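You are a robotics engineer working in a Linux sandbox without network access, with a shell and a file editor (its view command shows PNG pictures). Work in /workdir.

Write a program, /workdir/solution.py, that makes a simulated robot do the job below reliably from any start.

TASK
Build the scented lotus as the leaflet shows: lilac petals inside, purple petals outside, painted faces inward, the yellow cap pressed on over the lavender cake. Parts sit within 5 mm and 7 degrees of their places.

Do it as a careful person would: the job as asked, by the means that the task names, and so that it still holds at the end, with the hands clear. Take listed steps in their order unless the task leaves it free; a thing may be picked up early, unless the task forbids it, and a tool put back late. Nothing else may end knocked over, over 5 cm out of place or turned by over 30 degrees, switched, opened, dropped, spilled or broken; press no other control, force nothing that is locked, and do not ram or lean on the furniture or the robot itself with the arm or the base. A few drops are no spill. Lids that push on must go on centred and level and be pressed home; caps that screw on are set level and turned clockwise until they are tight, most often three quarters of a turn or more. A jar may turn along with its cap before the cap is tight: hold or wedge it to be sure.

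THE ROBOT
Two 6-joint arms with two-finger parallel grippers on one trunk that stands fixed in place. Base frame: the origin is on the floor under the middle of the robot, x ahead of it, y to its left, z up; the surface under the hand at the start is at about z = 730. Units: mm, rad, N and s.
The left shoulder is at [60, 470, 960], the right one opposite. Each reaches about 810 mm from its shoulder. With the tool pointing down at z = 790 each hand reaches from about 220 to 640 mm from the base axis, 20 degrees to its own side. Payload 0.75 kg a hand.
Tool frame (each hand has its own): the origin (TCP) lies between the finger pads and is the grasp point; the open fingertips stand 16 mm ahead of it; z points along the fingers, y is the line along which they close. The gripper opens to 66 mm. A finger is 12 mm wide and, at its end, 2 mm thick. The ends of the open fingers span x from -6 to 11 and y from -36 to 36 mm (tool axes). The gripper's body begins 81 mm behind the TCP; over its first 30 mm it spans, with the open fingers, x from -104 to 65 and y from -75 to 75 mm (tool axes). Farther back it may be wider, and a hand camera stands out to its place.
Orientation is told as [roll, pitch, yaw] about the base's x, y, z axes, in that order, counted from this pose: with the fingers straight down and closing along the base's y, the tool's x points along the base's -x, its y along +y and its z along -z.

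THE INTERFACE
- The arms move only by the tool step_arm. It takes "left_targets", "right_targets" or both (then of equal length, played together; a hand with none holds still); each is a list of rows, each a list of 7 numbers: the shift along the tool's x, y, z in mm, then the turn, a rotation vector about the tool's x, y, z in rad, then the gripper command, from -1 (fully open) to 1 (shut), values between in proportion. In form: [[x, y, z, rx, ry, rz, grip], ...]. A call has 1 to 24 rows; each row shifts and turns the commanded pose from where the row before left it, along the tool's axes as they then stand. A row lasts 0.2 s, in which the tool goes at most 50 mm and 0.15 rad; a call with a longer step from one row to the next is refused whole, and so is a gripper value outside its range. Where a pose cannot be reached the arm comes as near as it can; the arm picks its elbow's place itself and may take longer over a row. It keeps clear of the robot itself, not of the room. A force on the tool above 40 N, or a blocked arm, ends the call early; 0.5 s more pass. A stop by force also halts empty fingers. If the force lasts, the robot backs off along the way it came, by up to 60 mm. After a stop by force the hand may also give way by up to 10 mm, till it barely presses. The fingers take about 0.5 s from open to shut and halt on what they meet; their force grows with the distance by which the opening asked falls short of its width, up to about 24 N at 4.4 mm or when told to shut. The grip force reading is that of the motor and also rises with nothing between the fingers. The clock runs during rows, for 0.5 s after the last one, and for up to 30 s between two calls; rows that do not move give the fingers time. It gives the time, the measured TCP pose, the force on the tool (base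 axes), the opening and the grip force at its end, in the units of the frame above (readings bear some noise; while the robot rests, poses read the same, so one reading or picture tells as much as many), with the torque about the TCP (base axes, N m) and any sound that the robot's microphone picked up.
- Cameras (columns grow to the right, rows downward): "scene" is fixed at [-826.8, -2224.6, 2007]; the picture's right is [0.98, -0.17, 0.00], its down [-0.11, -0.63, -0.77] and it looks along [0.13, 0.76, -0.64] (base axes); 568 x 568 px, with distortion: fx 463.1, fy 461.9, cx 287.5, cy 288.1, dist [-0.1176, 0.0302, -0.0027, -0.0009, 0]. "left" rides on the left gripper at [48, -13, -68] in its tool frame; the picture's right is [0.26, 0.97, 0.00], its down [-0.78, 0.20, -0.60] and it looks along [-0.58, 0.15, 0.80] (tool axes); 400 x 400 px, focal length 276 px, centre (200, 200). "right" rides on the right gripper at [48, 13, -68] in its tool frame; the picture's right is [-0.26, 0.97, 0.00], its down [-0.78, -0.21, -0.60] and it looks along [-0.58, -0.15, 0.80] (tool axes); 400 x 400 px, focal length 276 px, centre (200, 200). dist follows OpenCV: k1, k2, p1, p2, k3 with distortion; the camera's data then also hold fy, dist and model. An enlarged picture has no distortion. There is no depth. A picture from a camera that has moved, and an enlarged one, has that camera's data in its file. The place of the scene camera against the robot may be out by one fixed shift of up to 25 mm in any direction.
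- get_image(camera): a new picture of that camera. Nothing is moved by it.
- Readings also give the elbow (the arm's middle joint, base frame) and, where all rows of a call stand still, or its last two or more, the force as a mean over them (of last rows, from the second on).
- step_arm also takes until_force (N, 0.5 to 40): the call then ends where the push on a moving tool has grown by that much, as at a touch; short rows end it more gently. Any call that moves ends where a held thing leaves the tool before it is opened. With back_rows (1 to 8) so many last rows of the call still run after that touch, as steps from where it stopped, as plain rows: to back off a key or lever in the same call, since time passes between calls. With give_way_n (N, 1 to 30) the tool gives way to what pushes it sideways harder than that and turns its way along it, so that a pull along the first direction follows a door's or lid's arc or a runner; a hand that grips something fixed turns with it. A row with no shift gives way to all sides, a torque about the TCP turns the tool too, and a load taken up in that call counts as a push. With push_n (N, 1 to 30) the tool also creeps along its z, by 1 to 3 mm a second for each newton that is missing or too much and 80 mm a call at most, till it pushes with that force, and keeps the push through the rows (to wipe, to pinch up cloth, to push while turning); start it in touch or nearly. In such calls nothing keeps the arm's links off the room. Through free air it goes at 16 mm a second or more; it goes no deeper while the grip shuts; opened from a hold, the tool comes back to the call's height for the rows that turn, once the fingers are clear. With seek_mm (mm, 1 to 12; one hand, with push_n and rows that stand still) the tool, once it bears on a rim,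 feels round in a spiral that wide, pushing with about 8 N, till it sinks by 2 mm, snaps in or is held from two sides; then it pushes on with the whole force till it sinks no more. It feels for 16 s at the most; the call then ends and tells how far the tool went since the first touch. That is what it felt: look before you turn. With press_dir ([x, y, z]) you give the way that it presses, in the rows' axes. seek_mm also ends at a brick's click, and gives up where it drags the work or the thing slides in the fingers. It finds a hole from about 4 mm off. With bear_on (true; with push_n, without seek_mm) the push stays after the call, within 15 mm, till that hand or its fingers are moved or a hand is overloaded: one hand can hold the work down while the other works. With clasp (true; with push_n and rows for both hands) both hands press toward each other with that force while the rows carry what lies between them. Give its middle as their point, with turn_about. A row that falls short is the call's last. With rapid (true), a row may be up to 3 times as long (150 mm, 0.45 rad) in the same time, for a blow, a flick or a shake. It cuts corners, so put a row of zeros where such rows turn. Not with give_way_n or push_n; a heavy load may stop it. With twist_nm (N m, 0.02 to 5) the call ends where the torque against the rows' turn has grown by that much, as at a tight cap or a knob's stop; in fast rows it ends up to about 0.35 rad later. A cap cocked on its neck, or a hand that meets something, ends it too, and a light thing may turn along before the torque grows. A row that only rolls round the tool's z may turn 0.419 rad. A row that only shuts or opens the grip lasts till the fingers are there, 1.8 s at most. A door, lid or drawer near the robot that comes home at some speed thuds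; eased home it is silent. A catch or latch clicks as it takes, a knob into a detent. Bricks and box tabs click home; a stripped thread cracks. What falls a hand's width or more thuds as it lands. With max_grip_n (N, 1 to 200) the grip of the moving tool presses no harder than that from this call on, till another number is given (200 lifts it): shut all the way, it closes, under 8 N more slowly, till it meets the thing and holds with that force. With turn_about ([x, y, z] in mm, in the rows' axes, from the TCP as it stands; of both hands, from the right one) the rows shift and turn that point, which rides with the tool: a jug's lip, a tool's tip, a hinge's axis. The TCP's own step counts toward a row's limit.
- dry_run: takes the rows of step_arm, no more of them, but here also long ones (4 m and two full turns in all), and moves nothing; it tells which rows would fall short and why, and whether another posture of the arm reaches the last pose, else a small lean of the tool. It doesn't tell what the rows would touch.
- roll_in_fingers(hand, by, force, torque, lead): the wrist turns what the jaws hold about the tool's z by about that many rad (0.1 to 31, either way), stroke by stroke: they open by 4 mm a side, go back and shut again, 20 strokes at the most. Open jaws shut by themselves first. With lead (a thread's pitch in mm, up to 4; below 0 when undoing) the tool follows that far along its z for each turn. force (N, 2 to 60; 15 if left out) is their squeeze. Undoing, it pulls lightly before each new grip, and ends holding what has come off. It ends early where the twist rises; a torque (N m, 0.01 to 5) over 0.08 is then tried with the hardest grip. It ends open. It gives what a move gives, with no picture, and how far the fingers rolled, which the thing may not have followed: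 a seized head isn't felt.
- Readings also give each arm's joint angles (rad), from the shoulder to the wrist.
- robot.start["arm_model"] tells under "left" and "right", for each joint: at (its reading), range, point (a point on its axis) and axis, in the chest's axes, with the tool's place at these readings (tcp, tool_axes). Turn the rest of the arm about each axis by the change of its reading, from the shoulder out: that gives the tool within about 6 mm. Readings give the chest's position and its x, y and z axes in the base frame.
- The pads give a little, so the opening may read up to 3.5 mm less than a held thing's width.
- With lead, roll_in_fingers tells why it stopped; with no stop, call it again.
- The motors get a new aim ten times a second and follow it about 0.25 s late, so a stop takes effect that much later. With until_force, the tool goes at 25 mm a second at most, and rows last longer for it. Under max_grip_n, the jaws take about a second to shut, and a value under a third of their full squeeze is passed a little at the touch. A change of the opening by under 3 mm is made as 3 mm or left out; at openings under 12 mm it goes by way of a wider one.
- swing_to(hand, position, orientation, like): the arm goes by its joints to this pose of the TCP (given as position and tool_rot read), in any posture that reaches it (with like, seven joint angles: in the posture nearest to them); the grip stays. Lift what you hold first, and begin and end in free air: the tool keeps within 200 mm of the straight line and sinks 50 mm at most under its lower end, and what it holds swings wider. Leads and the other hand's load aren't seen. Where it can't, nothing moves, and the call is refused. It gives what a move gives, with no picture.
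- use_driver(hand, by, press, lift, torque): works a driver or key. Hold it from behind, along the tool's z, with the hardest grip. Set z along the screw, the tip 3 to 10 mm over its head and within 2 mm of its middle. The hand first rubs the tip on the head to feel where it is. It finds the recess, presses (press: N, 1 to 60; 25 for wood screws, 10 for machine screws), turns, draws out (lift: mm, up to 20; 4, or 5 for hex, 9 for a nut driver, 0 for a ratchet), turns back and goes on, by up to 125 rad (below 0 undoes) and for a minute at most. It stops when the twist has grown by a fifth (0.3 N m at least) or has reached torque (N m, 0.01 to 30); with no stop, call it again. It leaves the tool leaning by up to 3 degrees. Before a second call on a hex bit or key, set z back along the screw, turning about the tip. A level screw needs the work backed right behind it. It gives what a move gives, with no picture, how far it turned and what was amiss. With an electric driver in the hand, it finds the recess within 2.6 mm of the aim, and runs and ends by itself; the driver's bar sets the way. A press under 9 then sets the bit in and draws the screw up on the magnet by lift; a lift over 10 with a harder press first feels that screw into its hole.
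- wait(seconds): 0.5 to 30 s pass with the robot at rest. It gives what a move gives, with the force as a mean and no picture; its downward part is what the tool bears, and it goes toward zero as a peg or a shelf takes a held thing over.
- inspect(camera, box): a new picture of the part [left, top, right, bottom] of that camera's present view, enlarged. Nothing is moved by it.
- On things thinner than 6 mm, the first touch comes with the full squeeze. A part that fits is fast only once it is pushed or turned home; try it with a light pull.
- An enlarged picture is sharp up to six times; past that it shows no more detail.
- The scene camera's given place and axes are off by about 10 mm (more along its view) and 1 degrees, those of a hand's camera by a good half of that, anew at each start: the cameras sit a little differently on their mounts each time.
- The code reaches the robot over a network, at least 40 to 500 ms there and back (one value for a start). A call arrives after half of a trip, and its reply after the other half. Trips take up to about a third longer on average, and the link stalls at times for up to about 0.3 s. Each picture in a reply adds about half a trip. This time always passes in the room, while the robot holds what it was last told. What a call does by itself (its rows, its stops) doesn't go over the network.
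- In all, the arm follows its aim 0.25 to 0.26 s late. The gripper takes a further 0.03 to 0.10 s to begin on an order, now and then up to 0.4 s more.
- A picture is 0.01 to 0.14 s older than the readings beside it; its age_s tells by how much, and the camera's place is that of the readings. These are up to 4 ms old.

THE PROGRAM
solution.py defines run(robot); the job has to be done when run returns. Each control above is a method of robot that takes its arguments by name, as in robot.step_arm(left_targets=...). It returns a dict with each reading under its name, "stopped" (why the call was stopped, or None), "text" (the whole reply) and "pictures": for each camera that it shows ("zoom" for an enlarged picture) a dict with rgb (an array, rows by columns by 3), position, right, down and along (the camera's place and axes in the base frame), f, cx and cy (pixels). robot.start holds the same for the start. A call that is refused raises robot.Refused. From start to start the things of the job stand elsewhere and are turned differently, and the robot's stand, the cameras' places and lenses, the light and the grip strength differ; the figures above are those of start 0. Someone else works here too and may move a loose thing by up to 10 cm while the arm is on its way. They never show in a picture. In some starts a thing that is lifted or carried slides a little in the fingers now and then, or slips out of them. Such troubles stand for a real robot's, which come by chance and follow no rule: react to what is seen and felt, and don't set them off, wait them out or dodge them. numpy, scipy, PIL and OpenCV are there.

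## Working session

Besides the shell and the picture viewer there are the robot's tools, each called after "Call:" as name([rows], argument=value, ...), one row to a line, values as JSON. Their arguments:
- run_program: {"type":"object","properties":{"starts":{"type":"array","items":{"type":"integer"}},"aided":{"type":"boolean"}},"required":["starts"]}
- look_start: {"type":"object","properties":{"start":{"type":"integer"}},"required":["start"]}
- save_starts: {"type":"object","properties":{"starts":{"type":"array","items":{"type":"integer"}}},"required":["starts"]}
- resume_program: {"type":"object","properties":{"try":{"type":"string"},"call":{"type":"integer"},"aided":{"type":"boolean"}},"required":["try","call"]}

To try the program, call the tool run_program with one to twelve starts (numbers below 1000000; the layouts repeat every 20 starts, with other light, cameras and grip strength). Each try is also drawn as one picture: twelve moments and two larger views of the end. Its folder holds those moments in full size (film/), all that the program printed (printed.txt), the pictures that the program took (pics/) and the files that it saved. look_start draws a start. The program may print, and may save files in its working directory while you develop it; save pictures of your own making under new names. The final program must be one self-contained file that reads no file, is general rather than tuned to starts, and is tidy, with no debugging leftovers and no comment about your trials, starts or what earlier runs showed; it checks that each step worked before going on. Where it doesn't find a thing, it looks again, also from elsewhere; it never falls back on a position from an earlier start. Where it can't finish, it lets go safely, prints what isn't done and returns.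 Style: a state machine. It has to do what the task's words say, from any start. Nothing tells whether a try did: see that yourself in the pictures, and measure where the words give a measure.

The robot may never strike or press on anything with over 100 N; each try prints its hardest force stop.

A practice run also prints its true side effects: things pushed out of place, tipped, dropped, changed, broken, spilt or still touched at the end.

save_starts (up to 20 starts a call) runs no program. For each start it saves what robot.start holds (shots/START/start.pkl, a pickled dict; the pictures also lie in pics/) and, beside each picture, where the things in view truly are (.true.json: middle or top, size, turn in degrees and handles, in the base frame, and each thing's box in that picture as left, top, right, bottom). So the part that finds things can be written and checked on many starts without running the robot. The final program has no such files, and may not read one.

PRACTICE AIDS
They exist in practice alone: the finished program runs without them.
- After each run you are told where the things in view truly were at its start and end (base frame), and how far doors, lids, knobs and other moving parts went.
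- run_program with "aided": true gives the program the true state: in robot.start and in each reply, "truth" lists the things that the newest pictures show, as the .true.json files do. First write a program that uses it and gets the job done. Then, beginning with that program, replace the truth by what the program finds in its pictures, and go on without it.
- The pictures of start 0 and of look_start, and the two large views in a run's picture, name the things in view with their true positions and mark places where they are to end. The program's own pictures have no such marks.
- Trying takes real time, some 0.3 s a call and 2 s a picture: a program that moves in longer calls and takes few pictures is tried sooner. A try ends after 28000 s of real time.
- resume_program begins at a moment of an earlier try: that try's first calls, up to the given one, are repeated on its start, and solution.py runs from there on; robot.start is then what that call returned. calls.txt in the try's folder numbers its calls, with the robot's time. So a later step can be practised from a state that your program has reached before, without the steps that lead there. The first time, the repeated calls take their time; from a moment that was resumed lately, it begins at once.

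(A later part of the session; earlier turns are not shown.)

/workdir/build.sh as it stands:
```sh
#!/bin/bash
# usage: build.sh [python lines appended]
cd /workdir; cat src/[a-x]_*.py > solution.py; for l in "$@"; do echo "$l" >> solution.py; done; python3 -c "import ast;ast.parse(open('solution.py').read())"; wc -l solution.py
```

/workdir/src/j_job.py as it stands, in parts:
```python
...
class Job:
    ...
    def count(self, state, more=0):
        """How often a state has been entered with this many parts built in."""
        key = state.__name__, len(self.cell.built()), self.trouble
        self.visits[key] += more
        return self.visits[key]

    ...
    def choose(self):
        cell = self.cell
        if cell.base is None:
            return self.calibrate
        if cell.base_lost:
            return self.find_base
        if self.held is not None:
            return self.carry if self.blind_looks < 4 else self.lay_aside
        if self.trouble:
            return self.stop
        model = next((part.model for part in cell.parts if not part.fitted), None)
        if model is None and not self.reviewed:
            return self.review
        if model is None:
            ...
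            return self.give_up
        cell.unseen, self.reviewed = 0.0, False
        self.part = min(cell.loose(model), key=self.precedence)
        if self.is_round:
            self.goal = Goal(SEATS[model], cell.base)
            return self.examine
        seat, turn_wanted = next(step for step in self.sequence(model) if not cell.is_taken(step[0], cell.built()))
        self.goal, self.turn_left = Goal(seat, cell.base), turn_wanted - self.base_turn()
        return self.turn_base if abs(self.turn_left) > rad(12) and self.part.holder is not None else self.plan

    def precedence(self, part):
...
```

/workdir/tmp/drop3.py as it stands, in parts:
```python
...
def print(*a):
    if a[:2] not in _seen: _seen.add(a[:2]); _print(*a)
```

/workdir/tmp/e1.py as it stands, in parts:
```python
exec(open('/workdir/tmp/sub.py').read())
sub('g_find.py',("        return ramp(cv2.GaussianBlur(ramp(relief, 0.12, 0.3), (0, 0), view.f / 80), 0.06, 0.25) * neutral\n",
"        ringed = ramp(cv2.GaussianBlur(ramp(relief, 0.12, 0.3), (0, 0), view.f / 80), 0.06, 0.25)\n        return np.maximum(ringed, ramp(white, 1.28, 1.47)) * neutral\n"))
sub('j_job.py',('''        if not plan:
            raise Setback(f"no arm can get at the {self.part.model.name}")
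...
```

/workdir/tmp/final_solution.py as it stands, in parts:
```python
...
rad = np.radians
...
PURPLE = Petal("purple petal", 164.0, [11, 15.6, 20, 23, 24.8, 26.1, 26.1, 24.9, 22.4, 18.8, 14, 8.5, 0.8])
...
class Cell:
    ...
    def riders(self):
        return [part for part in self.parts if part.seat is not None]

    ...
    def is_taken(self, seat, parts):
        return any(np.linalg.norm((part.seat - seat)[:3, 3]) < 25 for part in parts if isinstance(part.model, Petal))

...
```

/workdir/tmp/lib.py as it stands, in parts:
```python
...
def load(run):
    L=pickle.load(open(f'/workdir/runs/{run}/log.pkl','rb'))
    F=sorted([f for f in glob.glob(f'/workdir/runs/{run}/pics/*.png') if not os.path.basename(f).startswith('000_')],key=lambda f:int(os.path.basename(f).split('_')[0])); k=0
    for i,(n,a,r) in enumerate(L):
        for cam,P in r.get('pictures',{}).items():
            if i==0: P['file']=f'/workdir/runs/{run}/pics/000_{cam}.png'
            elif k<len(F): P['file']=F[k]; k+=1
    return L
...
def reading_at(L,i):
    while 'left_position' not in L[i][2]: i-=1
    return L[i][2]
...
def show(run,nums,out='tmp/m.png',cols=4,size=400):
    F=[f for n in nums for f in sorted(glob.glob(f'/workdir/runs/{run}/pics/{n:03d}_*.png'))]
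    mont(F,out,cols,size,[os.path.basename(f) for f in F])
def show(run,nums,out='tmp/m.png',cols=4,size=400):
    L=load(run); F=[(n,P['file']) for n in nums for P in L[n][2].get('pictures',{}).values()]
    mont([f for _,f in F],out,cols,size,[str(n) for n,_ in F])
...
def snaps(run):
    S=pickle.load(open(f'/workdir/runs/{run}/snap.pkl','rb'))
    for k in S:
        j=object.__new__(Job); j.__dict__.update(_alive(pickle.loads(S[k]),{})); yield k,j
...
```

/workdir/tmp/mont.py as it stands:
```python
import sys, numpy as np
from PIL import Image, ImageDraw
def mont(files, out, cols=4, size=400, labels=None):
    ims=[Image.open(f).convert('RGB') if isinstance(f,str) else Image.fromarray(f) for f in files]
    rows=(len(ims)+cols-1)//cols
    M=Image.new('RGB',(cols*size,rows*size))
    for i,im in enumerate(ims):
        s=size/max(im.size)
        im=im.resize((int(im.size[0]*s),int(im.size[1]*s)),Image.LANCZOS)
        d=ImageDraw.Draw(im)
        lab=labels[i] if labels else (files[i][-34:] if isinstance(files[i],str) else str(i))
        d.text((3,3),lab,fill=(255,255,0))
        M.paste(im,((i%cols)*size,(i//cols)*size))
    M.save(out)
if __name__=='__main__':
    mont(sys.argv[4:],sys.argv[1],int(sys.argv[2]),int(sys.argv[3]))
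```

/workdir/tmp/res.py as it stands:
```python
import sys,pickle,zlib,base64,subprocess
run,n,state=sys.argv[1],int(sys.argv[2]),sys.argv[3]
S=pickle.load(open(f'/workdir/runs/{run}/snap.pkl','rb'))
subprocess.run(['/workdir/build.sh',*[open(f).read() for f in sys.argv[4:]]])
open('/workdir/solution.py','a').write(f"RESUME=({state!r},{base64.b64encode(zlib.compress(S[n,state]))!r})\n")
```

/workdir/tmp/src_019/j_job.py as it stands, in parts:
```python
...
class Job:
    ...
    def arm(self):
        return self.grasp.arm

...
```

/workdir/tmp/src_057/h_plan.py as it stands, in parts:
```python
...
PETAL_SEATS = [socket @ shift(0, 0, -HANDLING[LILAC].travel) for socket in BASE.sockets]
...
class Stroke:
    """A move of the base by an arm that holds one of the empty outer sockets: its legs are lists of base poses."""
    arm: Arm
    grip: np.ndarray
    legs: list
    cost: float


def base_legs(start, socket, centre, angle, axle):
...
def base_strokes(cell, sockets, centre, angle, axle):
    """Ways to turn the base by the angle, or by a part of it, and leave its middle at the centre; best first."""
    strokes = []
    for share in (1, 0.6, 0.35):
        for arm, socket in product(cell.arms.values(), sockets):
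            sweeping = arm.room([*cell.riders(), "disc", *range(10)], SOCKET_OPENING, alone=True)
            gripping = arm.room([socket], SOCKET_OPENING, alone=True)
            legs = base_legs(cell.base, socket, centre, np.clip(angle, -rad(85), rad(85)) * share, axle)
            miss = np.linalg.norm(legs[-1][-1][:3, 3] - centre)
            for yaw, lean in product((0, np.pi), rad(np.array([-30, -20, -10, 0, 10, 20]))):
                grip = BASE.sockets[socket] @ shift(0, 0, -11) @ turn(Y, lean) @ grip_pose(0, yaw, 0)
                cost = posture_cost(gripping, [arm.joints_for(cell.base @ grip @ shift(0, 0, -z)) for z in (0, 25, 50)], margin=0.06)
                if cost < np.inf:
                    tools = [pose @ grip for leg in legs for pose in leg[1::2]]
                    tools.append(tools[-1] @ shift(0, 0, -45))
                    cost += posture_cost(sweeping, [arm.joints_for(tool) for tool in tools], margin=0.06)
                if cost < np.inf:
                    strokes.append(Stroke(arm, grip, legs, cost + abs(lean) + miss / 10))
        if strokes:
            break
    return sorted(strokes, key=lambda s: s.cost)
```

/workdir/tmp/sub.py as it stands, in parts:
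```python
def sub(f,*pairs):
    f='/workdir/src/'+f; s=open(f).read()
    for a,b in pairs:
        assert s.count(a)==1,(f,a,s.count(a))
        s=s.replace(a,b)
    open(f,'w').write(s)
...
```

```bash
cd /workdir && head -20 runs/057_start277/trace.txt | cut -c1-200; echo ----; grep -n -B22 -A14 "SETBACK" runs/057_start266/trace.txt | cut -c1-220; cat src/g_find.py | sed -n 1,60p
```

```text
0 == calibrate  t=0
4 SETBACK the base is not in view
4 == recover  t=2
6 == choose  t=7
6 == calibrate  t=7
15 calib left 0.72 [522.3 131.  743.9]
18 calib left 0.72 [500.2 114.7 741.5]
22 calib left 0.72 [496.6 123.1 739.1]
27 calib right 0.73 [518.3 131.5 742.6]
31 calib right 0.74 [506.9 129.9 739.3]
35 calib right 0.72 [503.1 136.1 742.5]
36 == survey  t=72
55 found scent cup (0.85 [441.1 511.4 756.2]) (0.41 [676.4 -29.1 756.2]) (0.40 [690.7 190.3 756.2]) (0.31 [686.2 -72.9 756.2])
55 found lavender cake (0.61 [573.9 443.2 756.2])
55 found yellow cap (0.82 [303.7  -8.4 756.2])
55 parts (sce [441. 511. 743.] 0) (lav [574. 443. 741.] 0) (yel [304.  -8. 741.] 0) (lil [463. 432. 745.] -3) (lil [404. 395. 744.] -2) (lil [583. 507. 746.] 1) (lil [342. 357. 744.] 2) (lil [522. 470
55 == choose  t=108
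55 == examine scent cup t=108
63 posture (0.85 0.85 717 [-0. -0.  1.]) (0.85 0.85 719 [-0. -0.  1.]) (0.85 0.85 717 [ 0. -0.  1.]) (0.85 0.85 718 [-0. -0.  1.]) (0.85 0.85 718 [-0. -0.  1.]) (0.85 0.85 720 [ 0. -0.  1.])
63 examined [442.1 506.2 755.2] [-0. -0.  1.] [438.9 510.5 776.2]
----
1-0 == calibrate  t=0
2-7 calib left 0.71 [570.4  30.3 739.1]
3-12 calib left 0.71 [551.   17.2 741. ]
4-16 calib left 0.71 [553.6  26.5 738.7]
5-21 calib right 0.71 [569.   33.2 742.1]
6-25 calib right 0.72 [562.3  28.9 741.3]
7-29 calib right 0.70 [557.2  31.9 742. ]
8-30 == survey  t=63
9-49 found scent cup (0.86 [516.  257.8 756.5]) (0.52 [722.6 292.8 756.5]) (0.45 [744.1  66.8 756.5]) (0.34 [729.9 249.7 756.5])
10-49 found lavender cake (0.94 [646.1 214.2 756.5])
11-49 found yellow cap (0.93 [554.3 185.4 756.5])
12-49 parts (sce [516. 258. 744.] 0) (lav [646. 214. 742.] 0) (yel [554. 185. 742.] 0) (lil [399. 254. 742.] 0) (lil [460. 291. 743.] -1) (lil [641. 403. 743.] 2) (lil [521. 329. 743.] 1) (lil [579. 367. 743.] 0) (pur [ 
13-49 == choose  t=97
14-49 == examine scent cup t=97
15-58 posture (0.85 0.85 686 [ 0. -0.  1.]) (0.85 0.85 688 [ 0. -0.  1.]) (0.85 0.85 683 [ 0. -0.  1.]) (0.85 0.85 690 [ 0. -0.  1.]) (0.85 0.85 688 [ 0. -0.  1.]) (0.84 0.84 689 [ 0. -0.  1.])
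16-58 examined [512.  259.1 753.8] [ 0. -0.  1.] [507.3 262.8 776.7]
17-58 == plan scent cup t=117
18-58 grasp left [ 0.5  0.  -0.9] 3.09 61.00 [558.3  30.1 765.5]
19-58 == approach scent cup t=117
20-65 loose 0.83 696 [ 1.5 -0.   0.1  0.7  0.1  0. ] [513.5 258.9 753.9]
21-65 == take scent cup t=140
22-68 grip 36.40 12.90
23:68 SETBACK the scent cup is not between the fingers
24-68 == recover scent cup t=147
25-71 == choose scent cup t=152
26-71 == examine scent cup t=152
27-81 posture (0.85 0.85 716 [-0. -0.  1.]) (0.84 0.84 718 [0. 0. 1.]) (0.84 0.84 716 [-0. -0.  1.]) (0.84 0.84 718 [ 0. -0.  1.]) (0.84 0.84 718 [ 0. -0.  1.]) (0.84 0.84 720 [-0.  0.  1.])
28-81 examined [516.8 264.  752.9] [-0. -0.  1.] [514.9 257.3 774.5]
29-81 == plan scent cup t=169
30-81 grasp left [ 0.5  0.  -0.9] 3.17 61.00 [558.3  30.1 765.5]
31-81 == approach scent cup t=169
32-86 loose 0.84 696 [ 0.5 -0.1  0.7  0.7  0.3  0. ] [517.3 263.8 753.6]
33-86 == take scent cup t=181
34-89 grip 40.20 12.60
35-90 == carry scent cup t=190
36-92 == align scent cup t=200
37-94 base 0.74 573 [ 0.7 -0.6 -1.6  0.2  0.3  0. ]


# ----------------------------------------------------------- finding parts

def ramp(value, low, high):
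    return np.clip((value - low) / (high - low), 0, 1)


def board_tone(views, base):
    """The colour in which a camera shows the grey board round the base."""
    ring = apply(base, np.vstack([circle(r, 0, UP, UP, count=40)[:, :3] for r in (125, 140)]))
    return np.median(np.vstack([sample(view.rgb, view.project(ring))[view.shows(ring)] for view in views]), 0)


def tints(view):
    """Per pixel: brightness of the weaker of green and blue, and red and blue against green."""
    r, g, b = np.moveaxis((cv2.GaussianBlur(view.rgb, (0, 0), 0.6) + 3) / (view.tone + 3).astype(np.float32), 2, 0)
    return np.minimum(g, b), np.log(r / g), np.log(b / g)


def colour_mask(view, model):
    """How much each pixel looks like the part, from 0 to 1. Both kinds of petal share one mask."""
    white, red, blue = tints(view)
    if model is CUP:
        neutral = ramp(-np.abs(red - 0.04), -0.22, -0.14) * ramp(-np.abs(blue + 0.08), -0.28, -0.18)
        neutral = neutral * ramp(white, 0.3, 0.4) * view.free
        relief = cv2.morphologyEx(np.log(white), cv2.MORPH_GRADIENT, np.ones((3, 3))) * cv2.erode(neutral, np.ones((5, 5)))
        relief *= ramp(cv2.dilate(white, np.ones((5, 5))), 0.7, 0.95)
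        ringed = ramp(cv2.GaussianBlur(ramp(relief, 0.12, 0.3), (0, 0), view.f / 80), 0.06, 0.25)
        return np.maximum(ringed, ramp(white, 1.28, 1.47)) * neutral
    if model is CAP:
        return ramp(-blue, 0.7, 0.95) * ramp(red, -0.1, 0.05) * ramp(-red, -0.5, -0.35)
    if model is CAKE:
        return ramp(blue, 0.12, 0.28) * ramp(blue - red, 0.03, 0.13)
    petal = ramp(blue, 0.0, 0.15) * ramp(red, 0.12, 0.25) * ramp(red - blue, -0.14, -0.04)
    return cv2.morphologyEx(petal, cv2.MORPH_CLOSE, np.ones((5, 5)))


def bare_mask(view):
    """How much each pixel looks like the unpainted back of a petal."""
    white, red, blue = tints(view)
    return ramp(-np.abs(red - 0.13), -0.08, -0.04) * ramp(-np.abs(blue + 0.16), -0.11, -0.06) * ramp(white, 0.55, 0.7)


def peaks(spots, scores, least, apart, most):
    """Indices of the best spots that lie well apart."""
    chosen, scores = [], scores.copy()
    while len(chosen) < most and scores.max(initial=least) > least:
        chosen.append(scores.argmax())
        scores[np.linalg.norm(spots - spots[chosen[-1]], axis=1) < apart] = least
    return chosen


def floor_grid(centre, half, step=3.0):
    xs, ys = (np.arange(-h, h + 1, step) for h in half)
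    return centre + np.stack(np.broadcast_arrays(xs[:, None], ys, 0.0), 2)


def round_candidates(views, model, grid, heights=(15,)):
    """Points over the grid at which the pictures show a patch of the part's colour and size: (score, point), best first."""
```

```bash
cd /workdir && cat > tmp/q.py <<'E'
exec(open('/workdir/tmp/lib.py').read())
run='057_start266'; L=load(run)
for i in list(range(60,72))+list(range(84,91)):
    r=L[i][2]
    print(i,L[i][0],r.get('left_position'),r.get('left_tool_rot'),r.get('left_wrist_force'),r.get('left_grip_width'),r.get('stopped'),list(r.get('pictures',{})))
show(run,[64,65,85,86],cols=4)
E
python3 tmp/q.py; ls runs/057_start266; ls runs/057_start266/film
```

```text
60 step_arm [500.2, 307.0, 869.7] [0.283, 0.094, -2.604] [0.8, 0.7, -2.0] 60.9 None []
61 step_arm [531.3, 275.7, 942.6] [0.063, 0.007, -0.857] [-10.9, 5.2, -2.3] 60.9 None []
62 step_arm [530.2, 236.0, 818.9] [0.068, -0.457, 1.661] [-12.7, 8.6, 0.4] 60.9 None []
63 step_arm [527.4, 233.6, 810.6] [-0.043, -0.494, 1.908] [0.8, -0.3, 1.5] 60.9 None []
64 get_image None None None None None ['left']
65 inspect None None None None None ['zoom']
66 step_arm [522.3, 252.1, 770.7] [-0.038, -0.487, 1.904] [12.9, -9.0, -4.1] 60.9 None []
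67 step_arm [524.9, 250.4, 774.2] [-0.047, -0.476, 1.909] [-7.7, 4.8, 0.5] 60.9 None []
68 step_arm [526.6, 249.5, 778.3] [-0.049, -0.475, 1.909] [-3.7, 1.8, 1.2] 36.4 None []
69 swing_to [527.1, 249.2, 778.7] [-0.051, -0.473, 1.911] [-7.6, 4.8, -0.4] 36.4 None []
70 step_arm [527.0, 249.1, 779.0] [-0.051, -0.473, 1.911] [3.4, -1.7, -0.9] 48.6 None []
71 step_arm [535.2, 221.2, 833.3] [-0.069, -0.466, 1.922] [-5.0, 4.2, -1.5] 48.6 None []
84 step_arm [530.9, 238.7, 809.4] [-0.044, -0.494, 1.902] [-11.8, 9.0, 0.7] 60.9 None []
85 get_image None None None None None ['left']
86 inspect None None None None None ['zoom']
87 step_arm [525.5, 259.8, 771.5] [-0.044, -0.492, 1.899] [13.3, -9.5, -4.1] 60.9 None []
88 step_arm [526.2, 259.2, 771.9] [-0.046, -0.489, 1.901] [-1.9, 1.6, -0.4] 60.9 None []
89 step_arm [526.5, 259.2, 771.9] [-0.047, -0.487, 1.901] [4.6, -2.7, 0.7] 40.2 None []
90 step_arm [527.9, 258.3, 806.1] [-0.049, -0.485, 1.902] [-1.2, 1.2, -3.2] 40.2 None []
calls.txt
film
film.png
log.pkl
moves.pkl
pics
printed.txt
snap.pkl
solution.py
trace.txt
00_0s.png
01_37s.png
02_89s.png
03_140s.png
04_201s.png
05_315s.png
06_438s.png
07_680s.png
08_800s.png
09_940s.png
10_1164s.png
11_1350s.png
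```

View /workdir/tmp/m.png

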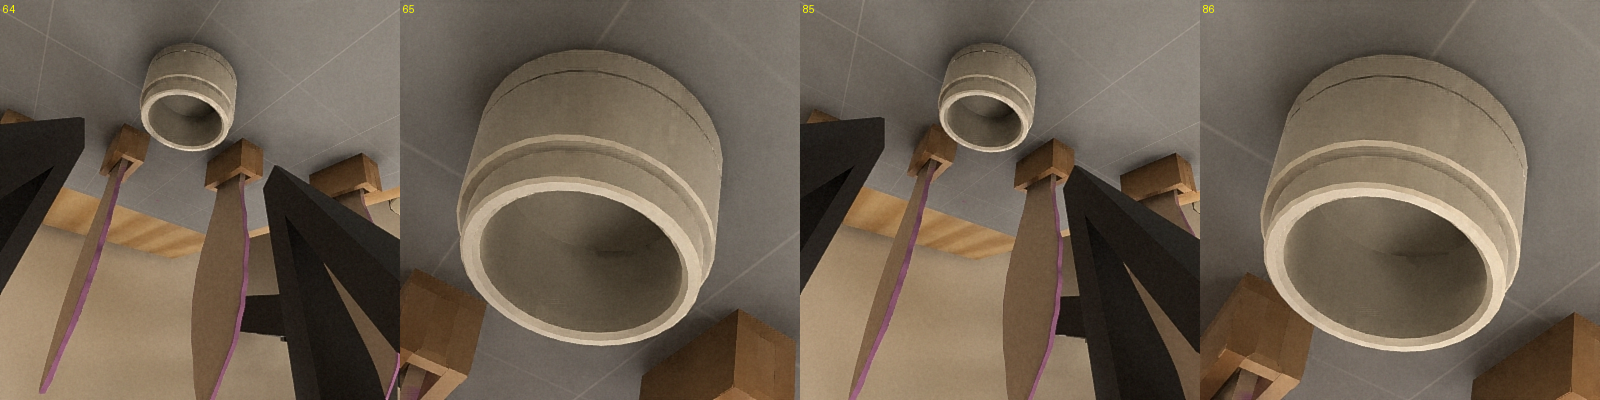

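```bash
cd /workdir && cat src/e_arm.py
```

```text
# ------------------------------------------------------------------ motion

PAD = np.array([3.5, 0, 13.0])   # where the fingertips bear on a part, in the tool frame
WIDE_OPEN = 66.0


class Setback(Exception):
    """A step did not work; the state machine decides what to do about it."""


def box_distances(points, boxes):
    outside = np.maximum(np.maximum(boxes[:, 0] - points[:, None], points[:, None] - boxes[:, 1]), 0)
    return np.sqrt((outside ** 2).sum(2))


def box_corners(boxes):
    picks = np.array([[i, j, k] for i in (0, 1) for j in (0, 1) for k in (0, 1)])
    return boxes[:, picks, np.arange(3)]


def trunk_room(hand, points):
    """How far the points keep from the robot's deck and from the column under the arm's shoulder."""
    column = np.linalg.norm((points - SHOULDER[hand])[:, :2], axis=1)
    return min(np.maximum(points[:, 0] - 178, points[:, 2] - 835).min(), np.maximum(column - 110, points[:, 2] - 900).min())


def apart(sides, ways, degrees):
    """The sides that lie at least so far from each of the ways already looked from."""
    return [side for side in sides if all(direction(*side[:2]) @ way < np.cos(rad(degrees)) for way in ways)]


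class Arm:
    """One arm, moved in calibrated coordinates, with its friction and droop led by the command."""

    def __init__(self, cell, hand):
        self.cell, self.hand = cell, hand
        self.command = self.q
        self.grip = -1.0
        self.trim = np.zeros((2, 6))
        self.strain = np.zeros(6)
        self.load = None
        self.tone = np.full(3, 130.0)

    @property
    def other(self):
        return self.cell.arms[HANDS[self.hand == "left"]]

    @property
    def q(self):
        return np.array(self.cell.reading[self.hand + "_joint angles"])[[0, 1, 3, 4, 5, 6]]

    @property
    def opening(self):
        return self.cell.reading[self.hand + "_grip_width"]

    @property
    def pose(self):
        return self.cell.rig.tool(self.hand, self.q)

    @property
    def camera(self):
        return self.pose @ self.cell.rig.mount(self.hand)

    @property
    def resting(self):
        """The posture in which the arm waits, high up and on its own side."""
        return self.joints_for(shift(270, -SIDE[self.hand] * 330, 1090 + 60 * (self.load is not None)) @ DOWN)

    @property
    def body(self):
        return Fingers(self.opening), self.pose

    def joints_for(self, pose):
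        true = backward(self.hand, pose)
        if true is None:
            return None
        q = self.cell.rig.read_joints(self.hand, true)
        return q if (q > JOINT_MIN).all() and (q < JOINT_MAX).all() else None

    def joints_near(self, pose, pivot):
        """Joint angles for the pose, leaned towards the shoulder about the pivot as little as the reach demands."""
        axis = unit(np.cross(Z, SHOULDER[self.hand] - pivot))
        for angle in rad(np.arange(0, 30, 0.25)):
            q = self.joints_for(about(pivot, axis * angle) @ pose)
            if q is not None and q[2] > 0.45 and (JOINT_MAX - q).min() > 0.01:
                return q
        return None

    def nearest(self, pose, pivot):
        q = self.joints_near(pose, pivot)
        if q is None:
            raise Setback(f"the {self.hand} arm cannot reach its goal")
        return self.cell.rig.tool(self.hand, q)

    def compliance(self, point):
        """How far a point that rides with the tool yields to a force, in the base's axes."""
        lever = jacobian(self.hand, self.q, apply(self.pose, point))[:3]
        return lever / STIFFNESS @ lever.T

    # ----- room

    def outline(self, q):
        """Points on the hand, the forearm and what the hand holds."""
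        tool, _, origins = chain(self.hand, self.cell.rig.true_joints(self.hand, q))
        corners = box_corners(Fingers(self.opening).boxes(self.hand))
        points = np.vstack([corners.reshape(-1, 3), corners.mean(1)] + ([] if self.load is None else [self.load]))
        forearm = np.linspace(origins[2], origins[3], 8)[:, None] + 30 * np.vstack([np.eye(3), -np.eye(3)])
        return np.vstack([apply(tool, points), forearm.reshape(-1, 3)])

    def room(self, ignore=(), opening=None, alone=False):
        """A function that tells how much free room the arm has at given joint angles."""
        points = self.cell.obstacles(ignore)
        neighbour = self.other.outline(self.other.q)[:0 if alone else None]
        slack = np.r_[np.zeros(len(points)), np.full(len(neighbour), 25.0)]
        points = np.vstack([points, neighbour])
        boxes = Fingers(self.opening if opening is None else opening).boxes(self.hand)
        corners = box_corners(boxes).reshape(-1, 3)
        carried = np.zeros((0, 3)) if self.load is None else self.load
        floor = self.cell.rig.level + self.cell.unseen - 6 + np.r_[0.1 * np.maximum(-corners[:, 2], 0), np.zeros(len(carried))]

        def at(q):
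            tool, _, origins = chain(self.hand, self.cell.rig.true_joints(self.hand, q))
            local, hull = apply(inverse(tool), points), apply(tool, np.vstack([corners, carried]))
            near = np.linalg.norm(local + 60 * Z, axis=1) < 250
            gaps = [60.0, (hull[:, 2] - floor).min(), self.cell.wall - max(hull[:, 1].max(), origins[2:4, 1].max() + 35)]
            gaps.append(3 * trunk_room(self.hand, hull))
            if near.any():
                gaps.append((box_distances(local[near], boxes).min(1) - slack[near]).min())
                if len(carried):
                    gaps.append((np.linalg.norm(local[near, None] - carried, axis=2).min(1) - slack[near]).min() - 4)
            link = origins[3] - origins[2]
            share = np.clip((points - origins[2]) @ link / (link @ link), 0, 1)
            gaps.append((np.linalg.norm(points - origins[2] - share[:, None] * link, axis=1) - slack).min(initial=99) - 35)
            return min(gaps)
        return at

    # ----- rows

    def _lead(self, q):
        """How far the command must lead each joint for it to move down (first row) or up."""
        lever, upper = hand_moment(self.hand, q), np.sin(q[1] + UPPER_BEND)
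        down = np.array([-2.7, -26.5 - 27 * upper, -16, -6, -4.3, -3.5]) + lever * [0, -5, 2.4, -6, -7.2, 0]
        up = np.array([2.9, 2.5 - 9 * upper, -0.5, 6, 4.5, 4]) + lever * [0, -2.5, 4, -4, -4, 0]
        return np.array([down, up]) / 1000 + self.trim

    def send(self, commands, **options):
        """Plays commanded joint angles, one a row."""
        steps = [q for a, b in zip([self.command, *commands], commands) for q in self.between(a, b, 47)]
        poses = [forward(self.hand, q) for q in [self.command, *steps]]
        rows = [[*map(float, gap(np.eye(4), inverse(a) @ b)), self.grip] for a, b in zip(poses, poses[1:])]
        for first in range(0, len(rows), 24):
            reply = self.cell.call("step_arm", **{self.hand + "_targets": rows[first:first + 24]}, **options)
            if reply["stopped"] or any("out of reach" in key for key in reply):
                self.anchor()
                raise Setback(f"the {self.hand} arm was stopped: {reply['stopped'] or 'out of reach'}")
        self.command = commands[-1]

    def anchor(self):
        """Makes the commanded pose known by setting it to where the arm stands."""
        self.command, self.strain = self.q + self._lead(self.q).mean(0), np.zeros(6)
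        pose = forward(self.hand, self.command)
        angles = Rotation.from_matrix((pose @ DOWN)[:3, :3]).as_euler("xyz")
        self.cell.call("swing_to", hand=self.hand, position=pose[:3, 3].tolist(), orientation=angles.tolist(),
                       like=np.insert(self.command, 2, 0).tolist())

    def follow(self, path, learn=False, force=NONE, point=NONE):
        """Moves through these joint angles, and ends with a point that rides with the tool pushing with a force."""
        path = [self.q, *path]
        strain = jacobian(self.hand, path[-1], apply(forward(self.hand, path[-1]), point))[:3].T @ force / STIFFNESS
        lead, sense, commands = self.command - self.strain - path[0], np.zeros(6), []
        for i, (a, b) in enumerate(zip(path, path[1:])):
            ahead = path[min(i + 4, len(path) - 1)] - path[max(0, min(i, len(path) - 5))]
            sense = np.where(np.abs(ahead) > 0.0007, np.sign(ahead), sense)
            down, up = self._lead(b)
            lead = np.where(sense > 0, up, np.where(sense < 0, down, np.clip(lead, down, up)))
            commands += [a + lead, b + lead][i > 0:]
        commands = commands + np.linspace(self.strain, strain, len(commands) + 1)[1:]
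        self.strain = strain
        self.send([*commands, commands[-1]])
        if learn:
            self.trim += 0.15 * np.array([sense < 0, sense > 0]) * np.clip(path[-1] - self.q, -0.01, 0.01)

    def between(self, a, b, step=36.0):
        """Joint angles from a to b, so close that the tool goes at most one step from each to the next."""
        poses = [forward(self.hand, q) for q in np.linspace(a, b, 7)]
        moves = np.array([gap(p, q) for p, q in zip(poses, poses[1:])])
        count = int(6 * max(np.linalg.norm(moves[:, :3], axis=1).max(), 330 * np.linalg.norm(moves[:, 3:], axis=1).max()) / step) + 1
        return list(np.linspace(a, b, count + 1)[1:])

    def line(self, start, goal, step, pivot=None):
        """Joint angles along a straight line between two tool poses; None if part of it is out of reach.

        With a pivot (tool axes) the tool may lean about that point where the line runs out of reach."""
        move = gap(start, goal)
        count = int(max(np.linalg.norm(move[:3]), 250 * np.linalg.norm(move[3:])) / step) + 1
        poses = [nudge(start, move * k / count) for k in range(1, count + 1)]
        path = [self.joints_for(p) if pivot is None else self.joints_near(p, apply(p, pivot)) for p in poses]
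        return None if any(q is None for q in path) else path

    def slide(self, goal, step=12.0, pivot=None):
        path = self.line(self.pose, goal, step, pivot)
        if path is None:
            raise Setback(f"the {self.hand} arm cannot reach along its line")
        self.follow(path)

    def settle(self, goal, point=(0, 0, 0), tolerance=(1.0, 1.0, 1.5), tries=4):
        """Nudges the tool until a point that rides with it is where the goal puts it (tolerance in tool axes)."""
        target = self.joints_for(goal)
        if target is None:
            raise Setback(f"the {self.hand} arm cannot reach its goal")
        for _ in range(tries):
            error = inverse(goal) @ self.pose
            if (np.abs(apply(error, np.array(point)) - point) < tolerance).all() and np.abs(target - self.q).max() < 0.014:
                return
            move = np.where(np.abs(target - self.q) > 0.0012, target - self.q, 0)
            self.follow(self.between(self.q, self.q + move / 2, 8) + self.between(self.q + move / 2, self.q + move, 8), True)

    def route(self, goal):
        """A path to the goal that keeps clear of everything known, rising on the way if it must.

        The room asked for grows with the distance from a tight end; failing that, it grows later and the arm goes slowly."""
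        room, start = self.room(), self.q
        ends = [(self.cell.rig.tool(self.hand, q), q, room(q) - 2) for q in (start, goal)]

        def clear(q, ample, grace):
            tool = self.cell.rig.tool(self.hand, q)
            asked = [free + 0.1 * (np.linalg.norm(gap(tool, pose) * [1, 1, 1, 150, 150, 150]) - grace) for pose, _, free in ends]
            return room(q) >= min(ample, *asked)

        def raised(pose, q):
            ways_out = lifted(pose, 70), pose @ shift(0, 0, -70), lifted(pose, 150), pose @ shift(0, 0, -130)
            straight = [self.joints_near(p, p[:3, 3]) for p in ways_out]
            folded = [np.clip(q + np.array([0, -1, -0.2, 0, 1.2, 0]) * a, JOINT_MIN, JOINT_MAX) for a in (0.3, 0.6)]
            return [[]] + [[v] for v in straight + folded if v is not None] + [[v, folded[1]] for v in straight[:2] if v is not None]

        detour = [np.r_[self.resting[:5], q[5]] for q in (start, goal)]
        leaving, arriving = (raised(pose, q) for pose, q, _ in ends)
        options = [[start, *a, *via, *b[::-1], goal] for a, via, b in product(leaving, ([], detour), arriving)]
        options.sort(key=lambda stops: np.abs(np.diff(stops, axis=0)).dot([3, 3, 2, 1, 1, 0.3]).sum())
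        checked = {}
        for (ample, grace, step), stops in product(((22, 0, 36), (11, 0, 36), (11, 45, 16), (11, 90, 16)), options):
            for a, b in zip(stops, stops[1:]):
                key = ample, grace, a.tobytes(), b.tobytes()
                if key not in checked:
                    checked[key] = all(clear(q, ample, grace) for q in self.between(a, b, 16))
                if not checked[key]:
                    break
            else:
                return [q for a, b in zip(stops, stops[1:]) for q in self.between(a, b, step)]
        return None

    def go(self, goal):
        path = None if goal is None else self.route(goal)
        if path is None:
            raise Setback(f"the {self.hand} arm finds no free way")
        self.play(path)

    def play(self, path):
        """Follows a route, starting and ending gently."""
        steps, goal = [self.q, *path], path[-1]
        self.follow([0.6 * steps[0] + 0.4 * steps[1], *path[:-1], 0.5 * (steps[-2] + goal), 0.15 * steps[-2] + 0.85 * goal, goal])

    def draw_in(self):
        """Brings a hand that stands far out to its side, where it may be in a niche, straight in without turning it."""
        outside = -SIDE[self.hand] * self.pose[1, 3] - 480
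        if outside > 10:
            line = [shift(0, SIDE[self.hand] * way, 0) @ self.pose for way in np.arange(10, outside, 10)]
            self.follow([self.q, *takewhile(lambda q: q is not None, map(self.joints_for, line))])

    def lay_down(self):
        """Lowers what the hand holds to the board and lets go of it."""
        drop = apply(self.pose, self.load)[:, 2].min() - self.cell.rig.level
        room, path = self.room(), self.line(self.pose, lifted(self.pose, -drop), 6, PAD) or []
        path = list(takewhile(lambda q: room(q) > 0, path))
        if path:
            self.follow(path)
        self.set_opening(min(self.opening + 12, WIDE_OPEN))
        self.load = None
        self.slide(self.pose @ shift(0, 0, -70), 10, PAD)

    def set_opening(self, width):
        self.grip = float(np.clip(1 - 2 * width / WIDE_OPEN, -1, 1))
        self.send([self.command] * 4)

    def shut(self, force):
        """Closes the fingers. An arm that was last lifting is relaxed first, or it would creep on upwards."""
        if (self.command - self.q - self._lead(self.q).mean(0))[1] < -0.01:
            self.relax()
        self.grip = 1.0
        self.send([self.command] * (4 if force > 100 else 9), max_grip_n=force)

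    def relax(self):
        """Takes the push off the joints, leaving the tool where it is."""
        start, self.strain = self.command, np.zeros(6)
        self.send(list(np.linspace(start, self.q + self._lead(self.q).mean(0), 4)[1:]))

    # ----- looking

    def view_joints(self, target, azimuth, elevation, distance, room, pixel=(200, 115)):
        """The easiest free posture in which the camera sees the target from the given side."""
        sight = -direction(azimuth, elevation)
        mount = self.cell.rig.mount(self.hand)
        aimed = rotation(swing(mount[:3, :3] @ unit(np.array([pixel[0] - 200, pixel[1] - 200, 276.0])), sight))
        options = []
        for roll in np.arange(0, 2 * np.pi, 0.2):
            R = rotation(sight * roll) @ aimed
            q = self.joints_for(frame(R, target - sight * distance - R @ mount[:3, 3]))
            if q is not None and q[2] > 0.5 and q[4] > 0.35:
                options.append((0.5 * abs(q[3]) + 0.25 * np.abs(q - self.q).sum() + 2 * R[2, 2], q))
        return next((q for _, q in sorted(options, key=lambda o: o[0]) if room(q) > 25), None)

    def taking_in(self, pose, point):
        """The tool pose, shifted as far as it takes for the camera to have the point well inside its picture."""
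        for aside in range(0, 49, 6):
            shifted = self.nearest(pose @ shift(aside, 0, 0), apply(pose, PAD + aside * X))
            local = apply(inverse(shifted @ self.cell.rig.mount(self.hand)), point)
            if local[1] / local[2] > -0.48:
                break
        return shifted

    def vantages(self, points, hidden, elevations, distances, normal=None):
        """Sides (azimuth, elevation, distance) from which the points, or a face with this normal, show best."""
        def blindness(side):
            way = direction(*side[:2])
            return hidden(points, middle + side[2] * way).mean() + (0 if normal is None else (1 - abs(way @ normal)) ** 1.5)

        middle = points.mean(0)
        towards = heading(SHOULDER[self.hand] - middle)
        asides = 0, 35, -35, 70, -70, 105, -105, 140, -140
        sides = [(towards + rad(a), rad(e), d) for d, e, a in product(distances, elevations, asides)]
        return sorted(sides, key=lambda side: round(8 * blindness(side)))

    def face(self, target, sides):
        """Goes to the first of the sides that can be had and tells the direction from the target to the camera."""
        room = self.room()
        for side in sides:
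            q = self.view_joints(target, *side, room)
            if q is not None and self.route(q) is not None:
                self.go(q)
                return direction(*side[:2])
        return None

    def view(self, picture, q=None, opening=None):
        tool = self.cell.rig.tool(self.hand, self.q if q is None else q)
        view = View(picture, tool @ self.cell.rig.mount(self.hand), self.tone)
        fingers = Fingers(self.opening if opening is None else opening)
        for side in (1, -1):
            view.cover(apply(tool, np.vstack([fingers.corners(side, 0), fingers.corners(side, 62)])), int(1 + view.f / 140))
        return view

    def look(self):
        return self.view(self.cell.robot.get_image(camera=self.hand)["pictures"][self.hand])

    def zoom(self, points, margin=12):
        """An enlarged view of the points."""
        local = apply(inverse(self.camera), points)
        pixels = np.clip(local[:, :2] / np.maximum(local[:, 2:], 1) * 276 + 200, 0, 400)
        size = int(np.clip(np.ptp(pixels, axis=0).max() + 2 * margin, 67, 400))
        corner = np.clip((pixels.min(0) + pixels.max(0) - size) / 2, 0, 400 - size).astype(int)
        box = [*corner.tolist(), *(corner + size).tolist()]
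        return self.view(self.cell.robot.inspect(camera=self.hand, box=box)["pictures"]["zoom"])
```

```bash
cd /workdir && cat > tmp/q.py <<'E'
exec(open('/workdir/tmp/lib.py').read())
run='057_start266'; L=load(run)
M=pickle.load(open(f'/workdir/runs/{run}/moves.pkl','rb'))
np.set_printoptions(precision=1,suppress=True,linewidth=200)
for m in M:
    if 62<=m['n']<=68 or 84<=m['n']<=89:
        print(m['n'],m['state'],'\n q0',m['q0']*1e3,'\n c0-q0',(m['c0']-m['q0'])*1e3,'s0',m['s0'],'\n goal-q0',(m['path'][-1]-m['q0'])*1e3,'\n c1-goal',(m['c1']-m['path'][-1])*1e3,'\n q1-goal',(m['q1']-m['path'][-1])*1e3,'s1',m['s1'],'trim',m['trim']*1e3)
for i in (66,67,68): print(i,np.array(L[i][1]['left_targets']).round(3).tolist(), L[i][2]['time'], L[i][2]['left_joint angles'])
E
python3 tmp/q.py
```

```text
63 approach 
 q0 [  304.   360.  1772.   176.   745. -2428.] 
 c0-q0 [  0.1 -24.5 -11.4   6.5   0.7  -0.8] s0 [0. 0. 0. 0. 0. 0.] 
 goal-q0 [  286.    743.2 -1116.4  -504.   1010.6  4914.9] 
 c1-goal [  2.9  -5.3 -16.9  -7.9   5.9   4. ] 
 q1-goal [  0.    6.8 -14.6  -4.    3.4  -2.9] s1 [0. 0. 0. 0. 0. 0.] trim [[0. 0. 0. 0. 0. 0.]
 [0. 0. 0. 0. 0. 0.]]
66 take 
 q0 [ 590. 1110.  641. -332. 1759. 2484.] 
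 c0-q0 [  2.9 -12.1  -2.2  -3.8   2.6   6.9] s0 [0. 0. 0. 0. 0. 0.] 
 goal-q0 [ -23.   -33.8  206.3    1.1 -167.5   28.8] 
 c1-goal [ -2.7 -50.6  -1.9   4.8  -1.7   4. ] 
 q1-goal [ -2.    5.8 -13.3   4.9   3.5   0.2] s1 [0. 0. 0. 0. 0. 0.] trim [[0. 0. 0. 0. 0. 0.]
 [0. 0. 0. 0. 0. 0.]]
84 approach 
 q0 [ 506.  850.  864. -113. 1513. 2213.] 
 c0-q0 [  0.1 -29.2  -3.5  -0.6  -1.4  -2.8] s0 [0. 0. 0. 0. 0. 0.] 
 goal-q0 [  73.3  261.6 -222.2 -221.2  243.5  257.5] 
 c1-goal [  2.9  -5.3 -16.8  -7.9   5.9   4. ] 
 q1-goal [-0.3 -1.6  4.2 -0.8 -5.5  0.5] s1 [0. 0. 0. 0. 0. 0.] trim [[0. 0. 0. 0. 0. 0.]
 [0. 0. 0. 0. 0. 0.]]
87 take 
 q0 [ 579. 1110.  646. -335. 1751. 2471.] 
 c0-q0 [  3.2  -3.7 -21.1  -7.1  11.4   3.5] s0 [0. 0. 0. 0. 0. 0.] 
 goal-q0 [ -22.1  -31.2  197.    -1.5 -161.9   28. ] 
 c1-goal [ -2.7 -50.6  -1.9  -7.9  -1.7   4. ] 
 q1-goal [-1.9 -3.8  3.  -2.5 -4.1  2. ] s1 [0. 0. 0. 0. 0. 0.] trim [[0. 0. 0. 0. 0. 0.]
 [0. 0. 0. 0. 0. 0.]]
66 [[-5.896, -5.458, -18.497, 0.014, 0.038, -0.013, -0.848], [-0.027, 0.411, 9.029, -0.001, -0.0, 0.001, -0.848], [-0.027, 0.427, 9.066, -0.001, -0.0, 0.001, -0.848], [-0.033, 0.426, 9.061, -0.001, -0.0, 0.001, -0.848], [-0.038, 0.423, 9.056, -0.001, -0.0, 0.001, -0.848], [-0.041, 0.419, 9.052, -0.001, -0.0, 0.001, -0.848], [0.0, 0.0, 0.0, 0.0, 0.0, 0.0, -0.848]] 142.0 [0.565, 1.082, 0.0, 0.834, -0.326, 1.595, 2.513]
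67 [[1.276, 0.331, 2.838, -0.002, -0.004, 0.002, -0.848], [1.272, 0.339, 2.844, -0.002, -0.004, 0.002, -0.848], [1.268, 0.346, 2.851, -0.002, -0.004, 0.002, -0.848]] 143.2 [0.565, 1.08, 0.0, 0.822, -0.326, 1.595, 2.513]
68 [[0.0, 0.0, 0.0, 0.0, 0.0, 0.0, 1.0], [0.0, 0.0, 0.0, 0.0, 0.0, 0.0, 1.0], [0.0, 0.0, 0.0, 0.0, 0.0, 0.0, 1.0], [0.0, 0.0, 0.0, 0.0, 0.0, 0.0, 1.0], [0.0, 0.0, 0.0, 0.0, 0.0, 0.0, 1.0], [0.0, 0.0, 0.0, 0.0, 0.0, 0.0, 1.0], [0.0, 0.0, 0.0, 0.0, 0.0, 0.0, 1.0], [0.0, 0.0, 0.0, 0.0, 0.0, 0.0, 1.0], [0.0, 0.0, 0.0, 0.0, 0.0, 0.0, 1.0]] 146.8 [0.565, 1.08, 0.0, 0.806, -0.326, 1.607, 2.51]
```

```bash
cd /workdir && cat > tmp/q.py <<'E'
exec(open('/workdir/tmp/sub.py').read())
sub('h_plan.py',
("""    legs: list
    cost: float
""","""    legs: list
    miss: float    # how far from the wanted centre it leaves the base
    cost: float
"""),
("Stroke(arm, grip, legs, cost + abs(lean) + miss / 10)","Stroke(arm, grip, legs, miss, cost + abs(lean) + miss / 10)"))
sub('j_job.py',
("""        return self.turn_base if abs(self.turn_left) > rad(12) and self.part.holder is not None else self.plan
""","""        return self.plan if self.part.holder is None else self.turn_base
"""),
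("""        cell = self.cell
        handles = [k for k in range(1, 10, 2) if not cell.is_taken(PETAL_SEATS[k], cell.riders())]
        strokes = base_strokes(cell, handles, self.home[:3, 3], self.turn_left, self.axle)
        if not strokes:
""","""        \"\"\"Brings the next seat to hand, and the base back to its place if it has strayed.\"\"\"
        cell, at_hand = self.cell, abs(self.turn_left) < rad(12)
        strayed = np.linalg.norm((cell.base - self.home)[:2, 3])
        if at_hand and (strayed < 25 or self.count(self.turn_base) > 5):
            return self.plan
        handles = [k for k in range(1, 10, 2) if not cell.is_taken(PETAL_SEATS[k], cell.riders())]
        strokes = base_strokes(cell, handles, self.home[:3, 3], self.turn_left, self.axle)
        strokes = [stroke for stroke in strokes if not at_hand or stroke.miss < strayed - 10]
        if not strokes:
"""))
E
python3 tmp/q.py && cat > tmp/q.py <<'E'
exec(open('/workdir/tmp/lib.py').read())
import time
for run in ('057_start277','056_start257'):
    L=load(run)
    for k,j in snaps(run):
        if k[1]=='plan' and j.part.model is PURPLE:
            cell=j.cell; cell.reading=reading_at(L,k[0]); stray=np.linalg.norm((cell.base-j.home)[:2,3])
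            if stray>15:
                handles = [k for k in range(1, 10, 2) if not cell.is_taken(PETAL_SEATS[k], cell.riders())]
                S=base_strokes(cell,handles,j.home[:3,3],j.turn_left,j.axle)
                print(run,k,round(stray),round(j.turn_left*57),handles,j.axle,[(s.arm.hand,round(s.miss),round(s.cost,1)) for s in S[:8]])
E
python3 tmp/q.py
```

```text
057_start277 (678, 'plan') 58 8 [7, 9] 65.0 [('right', 4, np.float64(3.5)), ('left', 57, np.float64(8.5)), ('left', 57, np.float64(9.0)), ('left', 57, np.float64(9.3)), ('left', 57, np.float64(9.4))]
057_start277 (747, 'plan') 36 0 [7] 65.0 [('right', 0, np.float64(2.7)), ('right', 0, np.float64(3.9)), ('right', 0, np.float64(4.5)), ('right', 0, np.float64(4.6))]
056_start257 (747, 'plan') 50 8 [7, 9] 65.0 [('right', 2, np.float64(3.2)), ('left', 49, np.float64(7.8)), ('left', 49, np.float64(8.3)), ('left', 49, np.float64(8.5)), ('left', 49, np.float64(8.7))]
056_start257 (815, 'plan') 19 1 [7] 65.0 [('right', 3, np.float64(2.9)), ('right', 3, np.float64(4.0)), ('right', 3, np.float64(4.4)), ('right', 3, np.float64(5.0))]
```

```bash
cd /workdir && python3 tmp/res.py 057_start277 678 choose && grep -n "^ *67[6-9]\|^ *680" runs/057_start277/calls.txt | cut -c1-120
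```

```text
2629 solution.py
676:676 1410.8 s step_arm
677:677 1412.8 s step_arm
678:678 1413.0 s get_image
679:679 1414.4 s swing_to
680:680 1416.1 s step_arm
```

Call:
resume_program(try="057_start277", call=678)

```text
start 277: the program ran to its end; ended at 1709 s after 140 calls; force stops 0; side effects: none; picture: runs/058_start277/film.png
truly, at the start (base frame, mm): scent cup middle [455.0, 505.0, 752.0], turned 65.0 degrees; lavender cake middle [588.0, 440.0, 754.0], turned -130.0 degrees; lilac petal middle [358.0, 355.0, 810.0], turned -90.0 degrees; lilac petal middle [418.0, 392.0, 810.0], turned -90.0 degrees; lilac petal middle [478.0, 429.0, 810.0], turned -90.0 degrees; lilac petal middle [538.0, 466.0, 810.0], turned -90.0 degrees; lilac petal middle [598.0, 503.0, 810.0], turned -90.0 degrees; purple petal middle [351.0, -95.0, 825.0], turned -90.0 degrees; purple petal middle [411.0, -132.0, 825.0], turned -90.0 degrees; purple petal middle [471.0, -169.0, 825.0], turned -90.0 degrees; purple petal middle [531.0, -206.0, 825.0], turned -90.0 degrees; purple petal middle [591.0, -243.0, 825.0], turned -90.0 degrees; flower heart cap middle [313.0, -8.0, 754.0], turned -107.0 degrees; grey craft board middle [480.0, 130.0, 744.0], turned -90.0 degrees; lotus base middle [515.0, 130.0, 764.0], turned -90.0 degrees
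truly, at the end (base frame, mm): scent cup middle [515.0, 123.0, 776.0], turned 179.0 degrees; lilac petal middle [470.0, 155.0, 833.0], turned 54.0 degrees; lilac petal middle [470.0, 91.0, 833.0], turned 126.0 degrees; lilac petal middle [531.0, 71.0, 833.0], turned -162.0 degrees; lilac petal middle [569.0, 123.0, 833.0], turned -90.0 degrees; lilac petal middle [531.0, 175.0, 833.0], turned -18.0 degrees; purple petal middle [401.0, 123.0, 835.0], turned 90.0 degrees; purple petal middle [479.0, 231.0, 835.0], turned 18.0 degrees; purple petal middle [606.0, 190.0, 835.0], turned -54.0 degrees; purple petal middle [606.0, 56.0, 835.0], turned -126.0 degrees; purple petal middle [479.0, 15.0, 835.0], turned 162.0 degrees; flower heart cap middle [515.0, 123.0, 798.0], turned -45.0 degrees
The lotus is built.
last: 138 == stop purple petal t=1697 built 13
```

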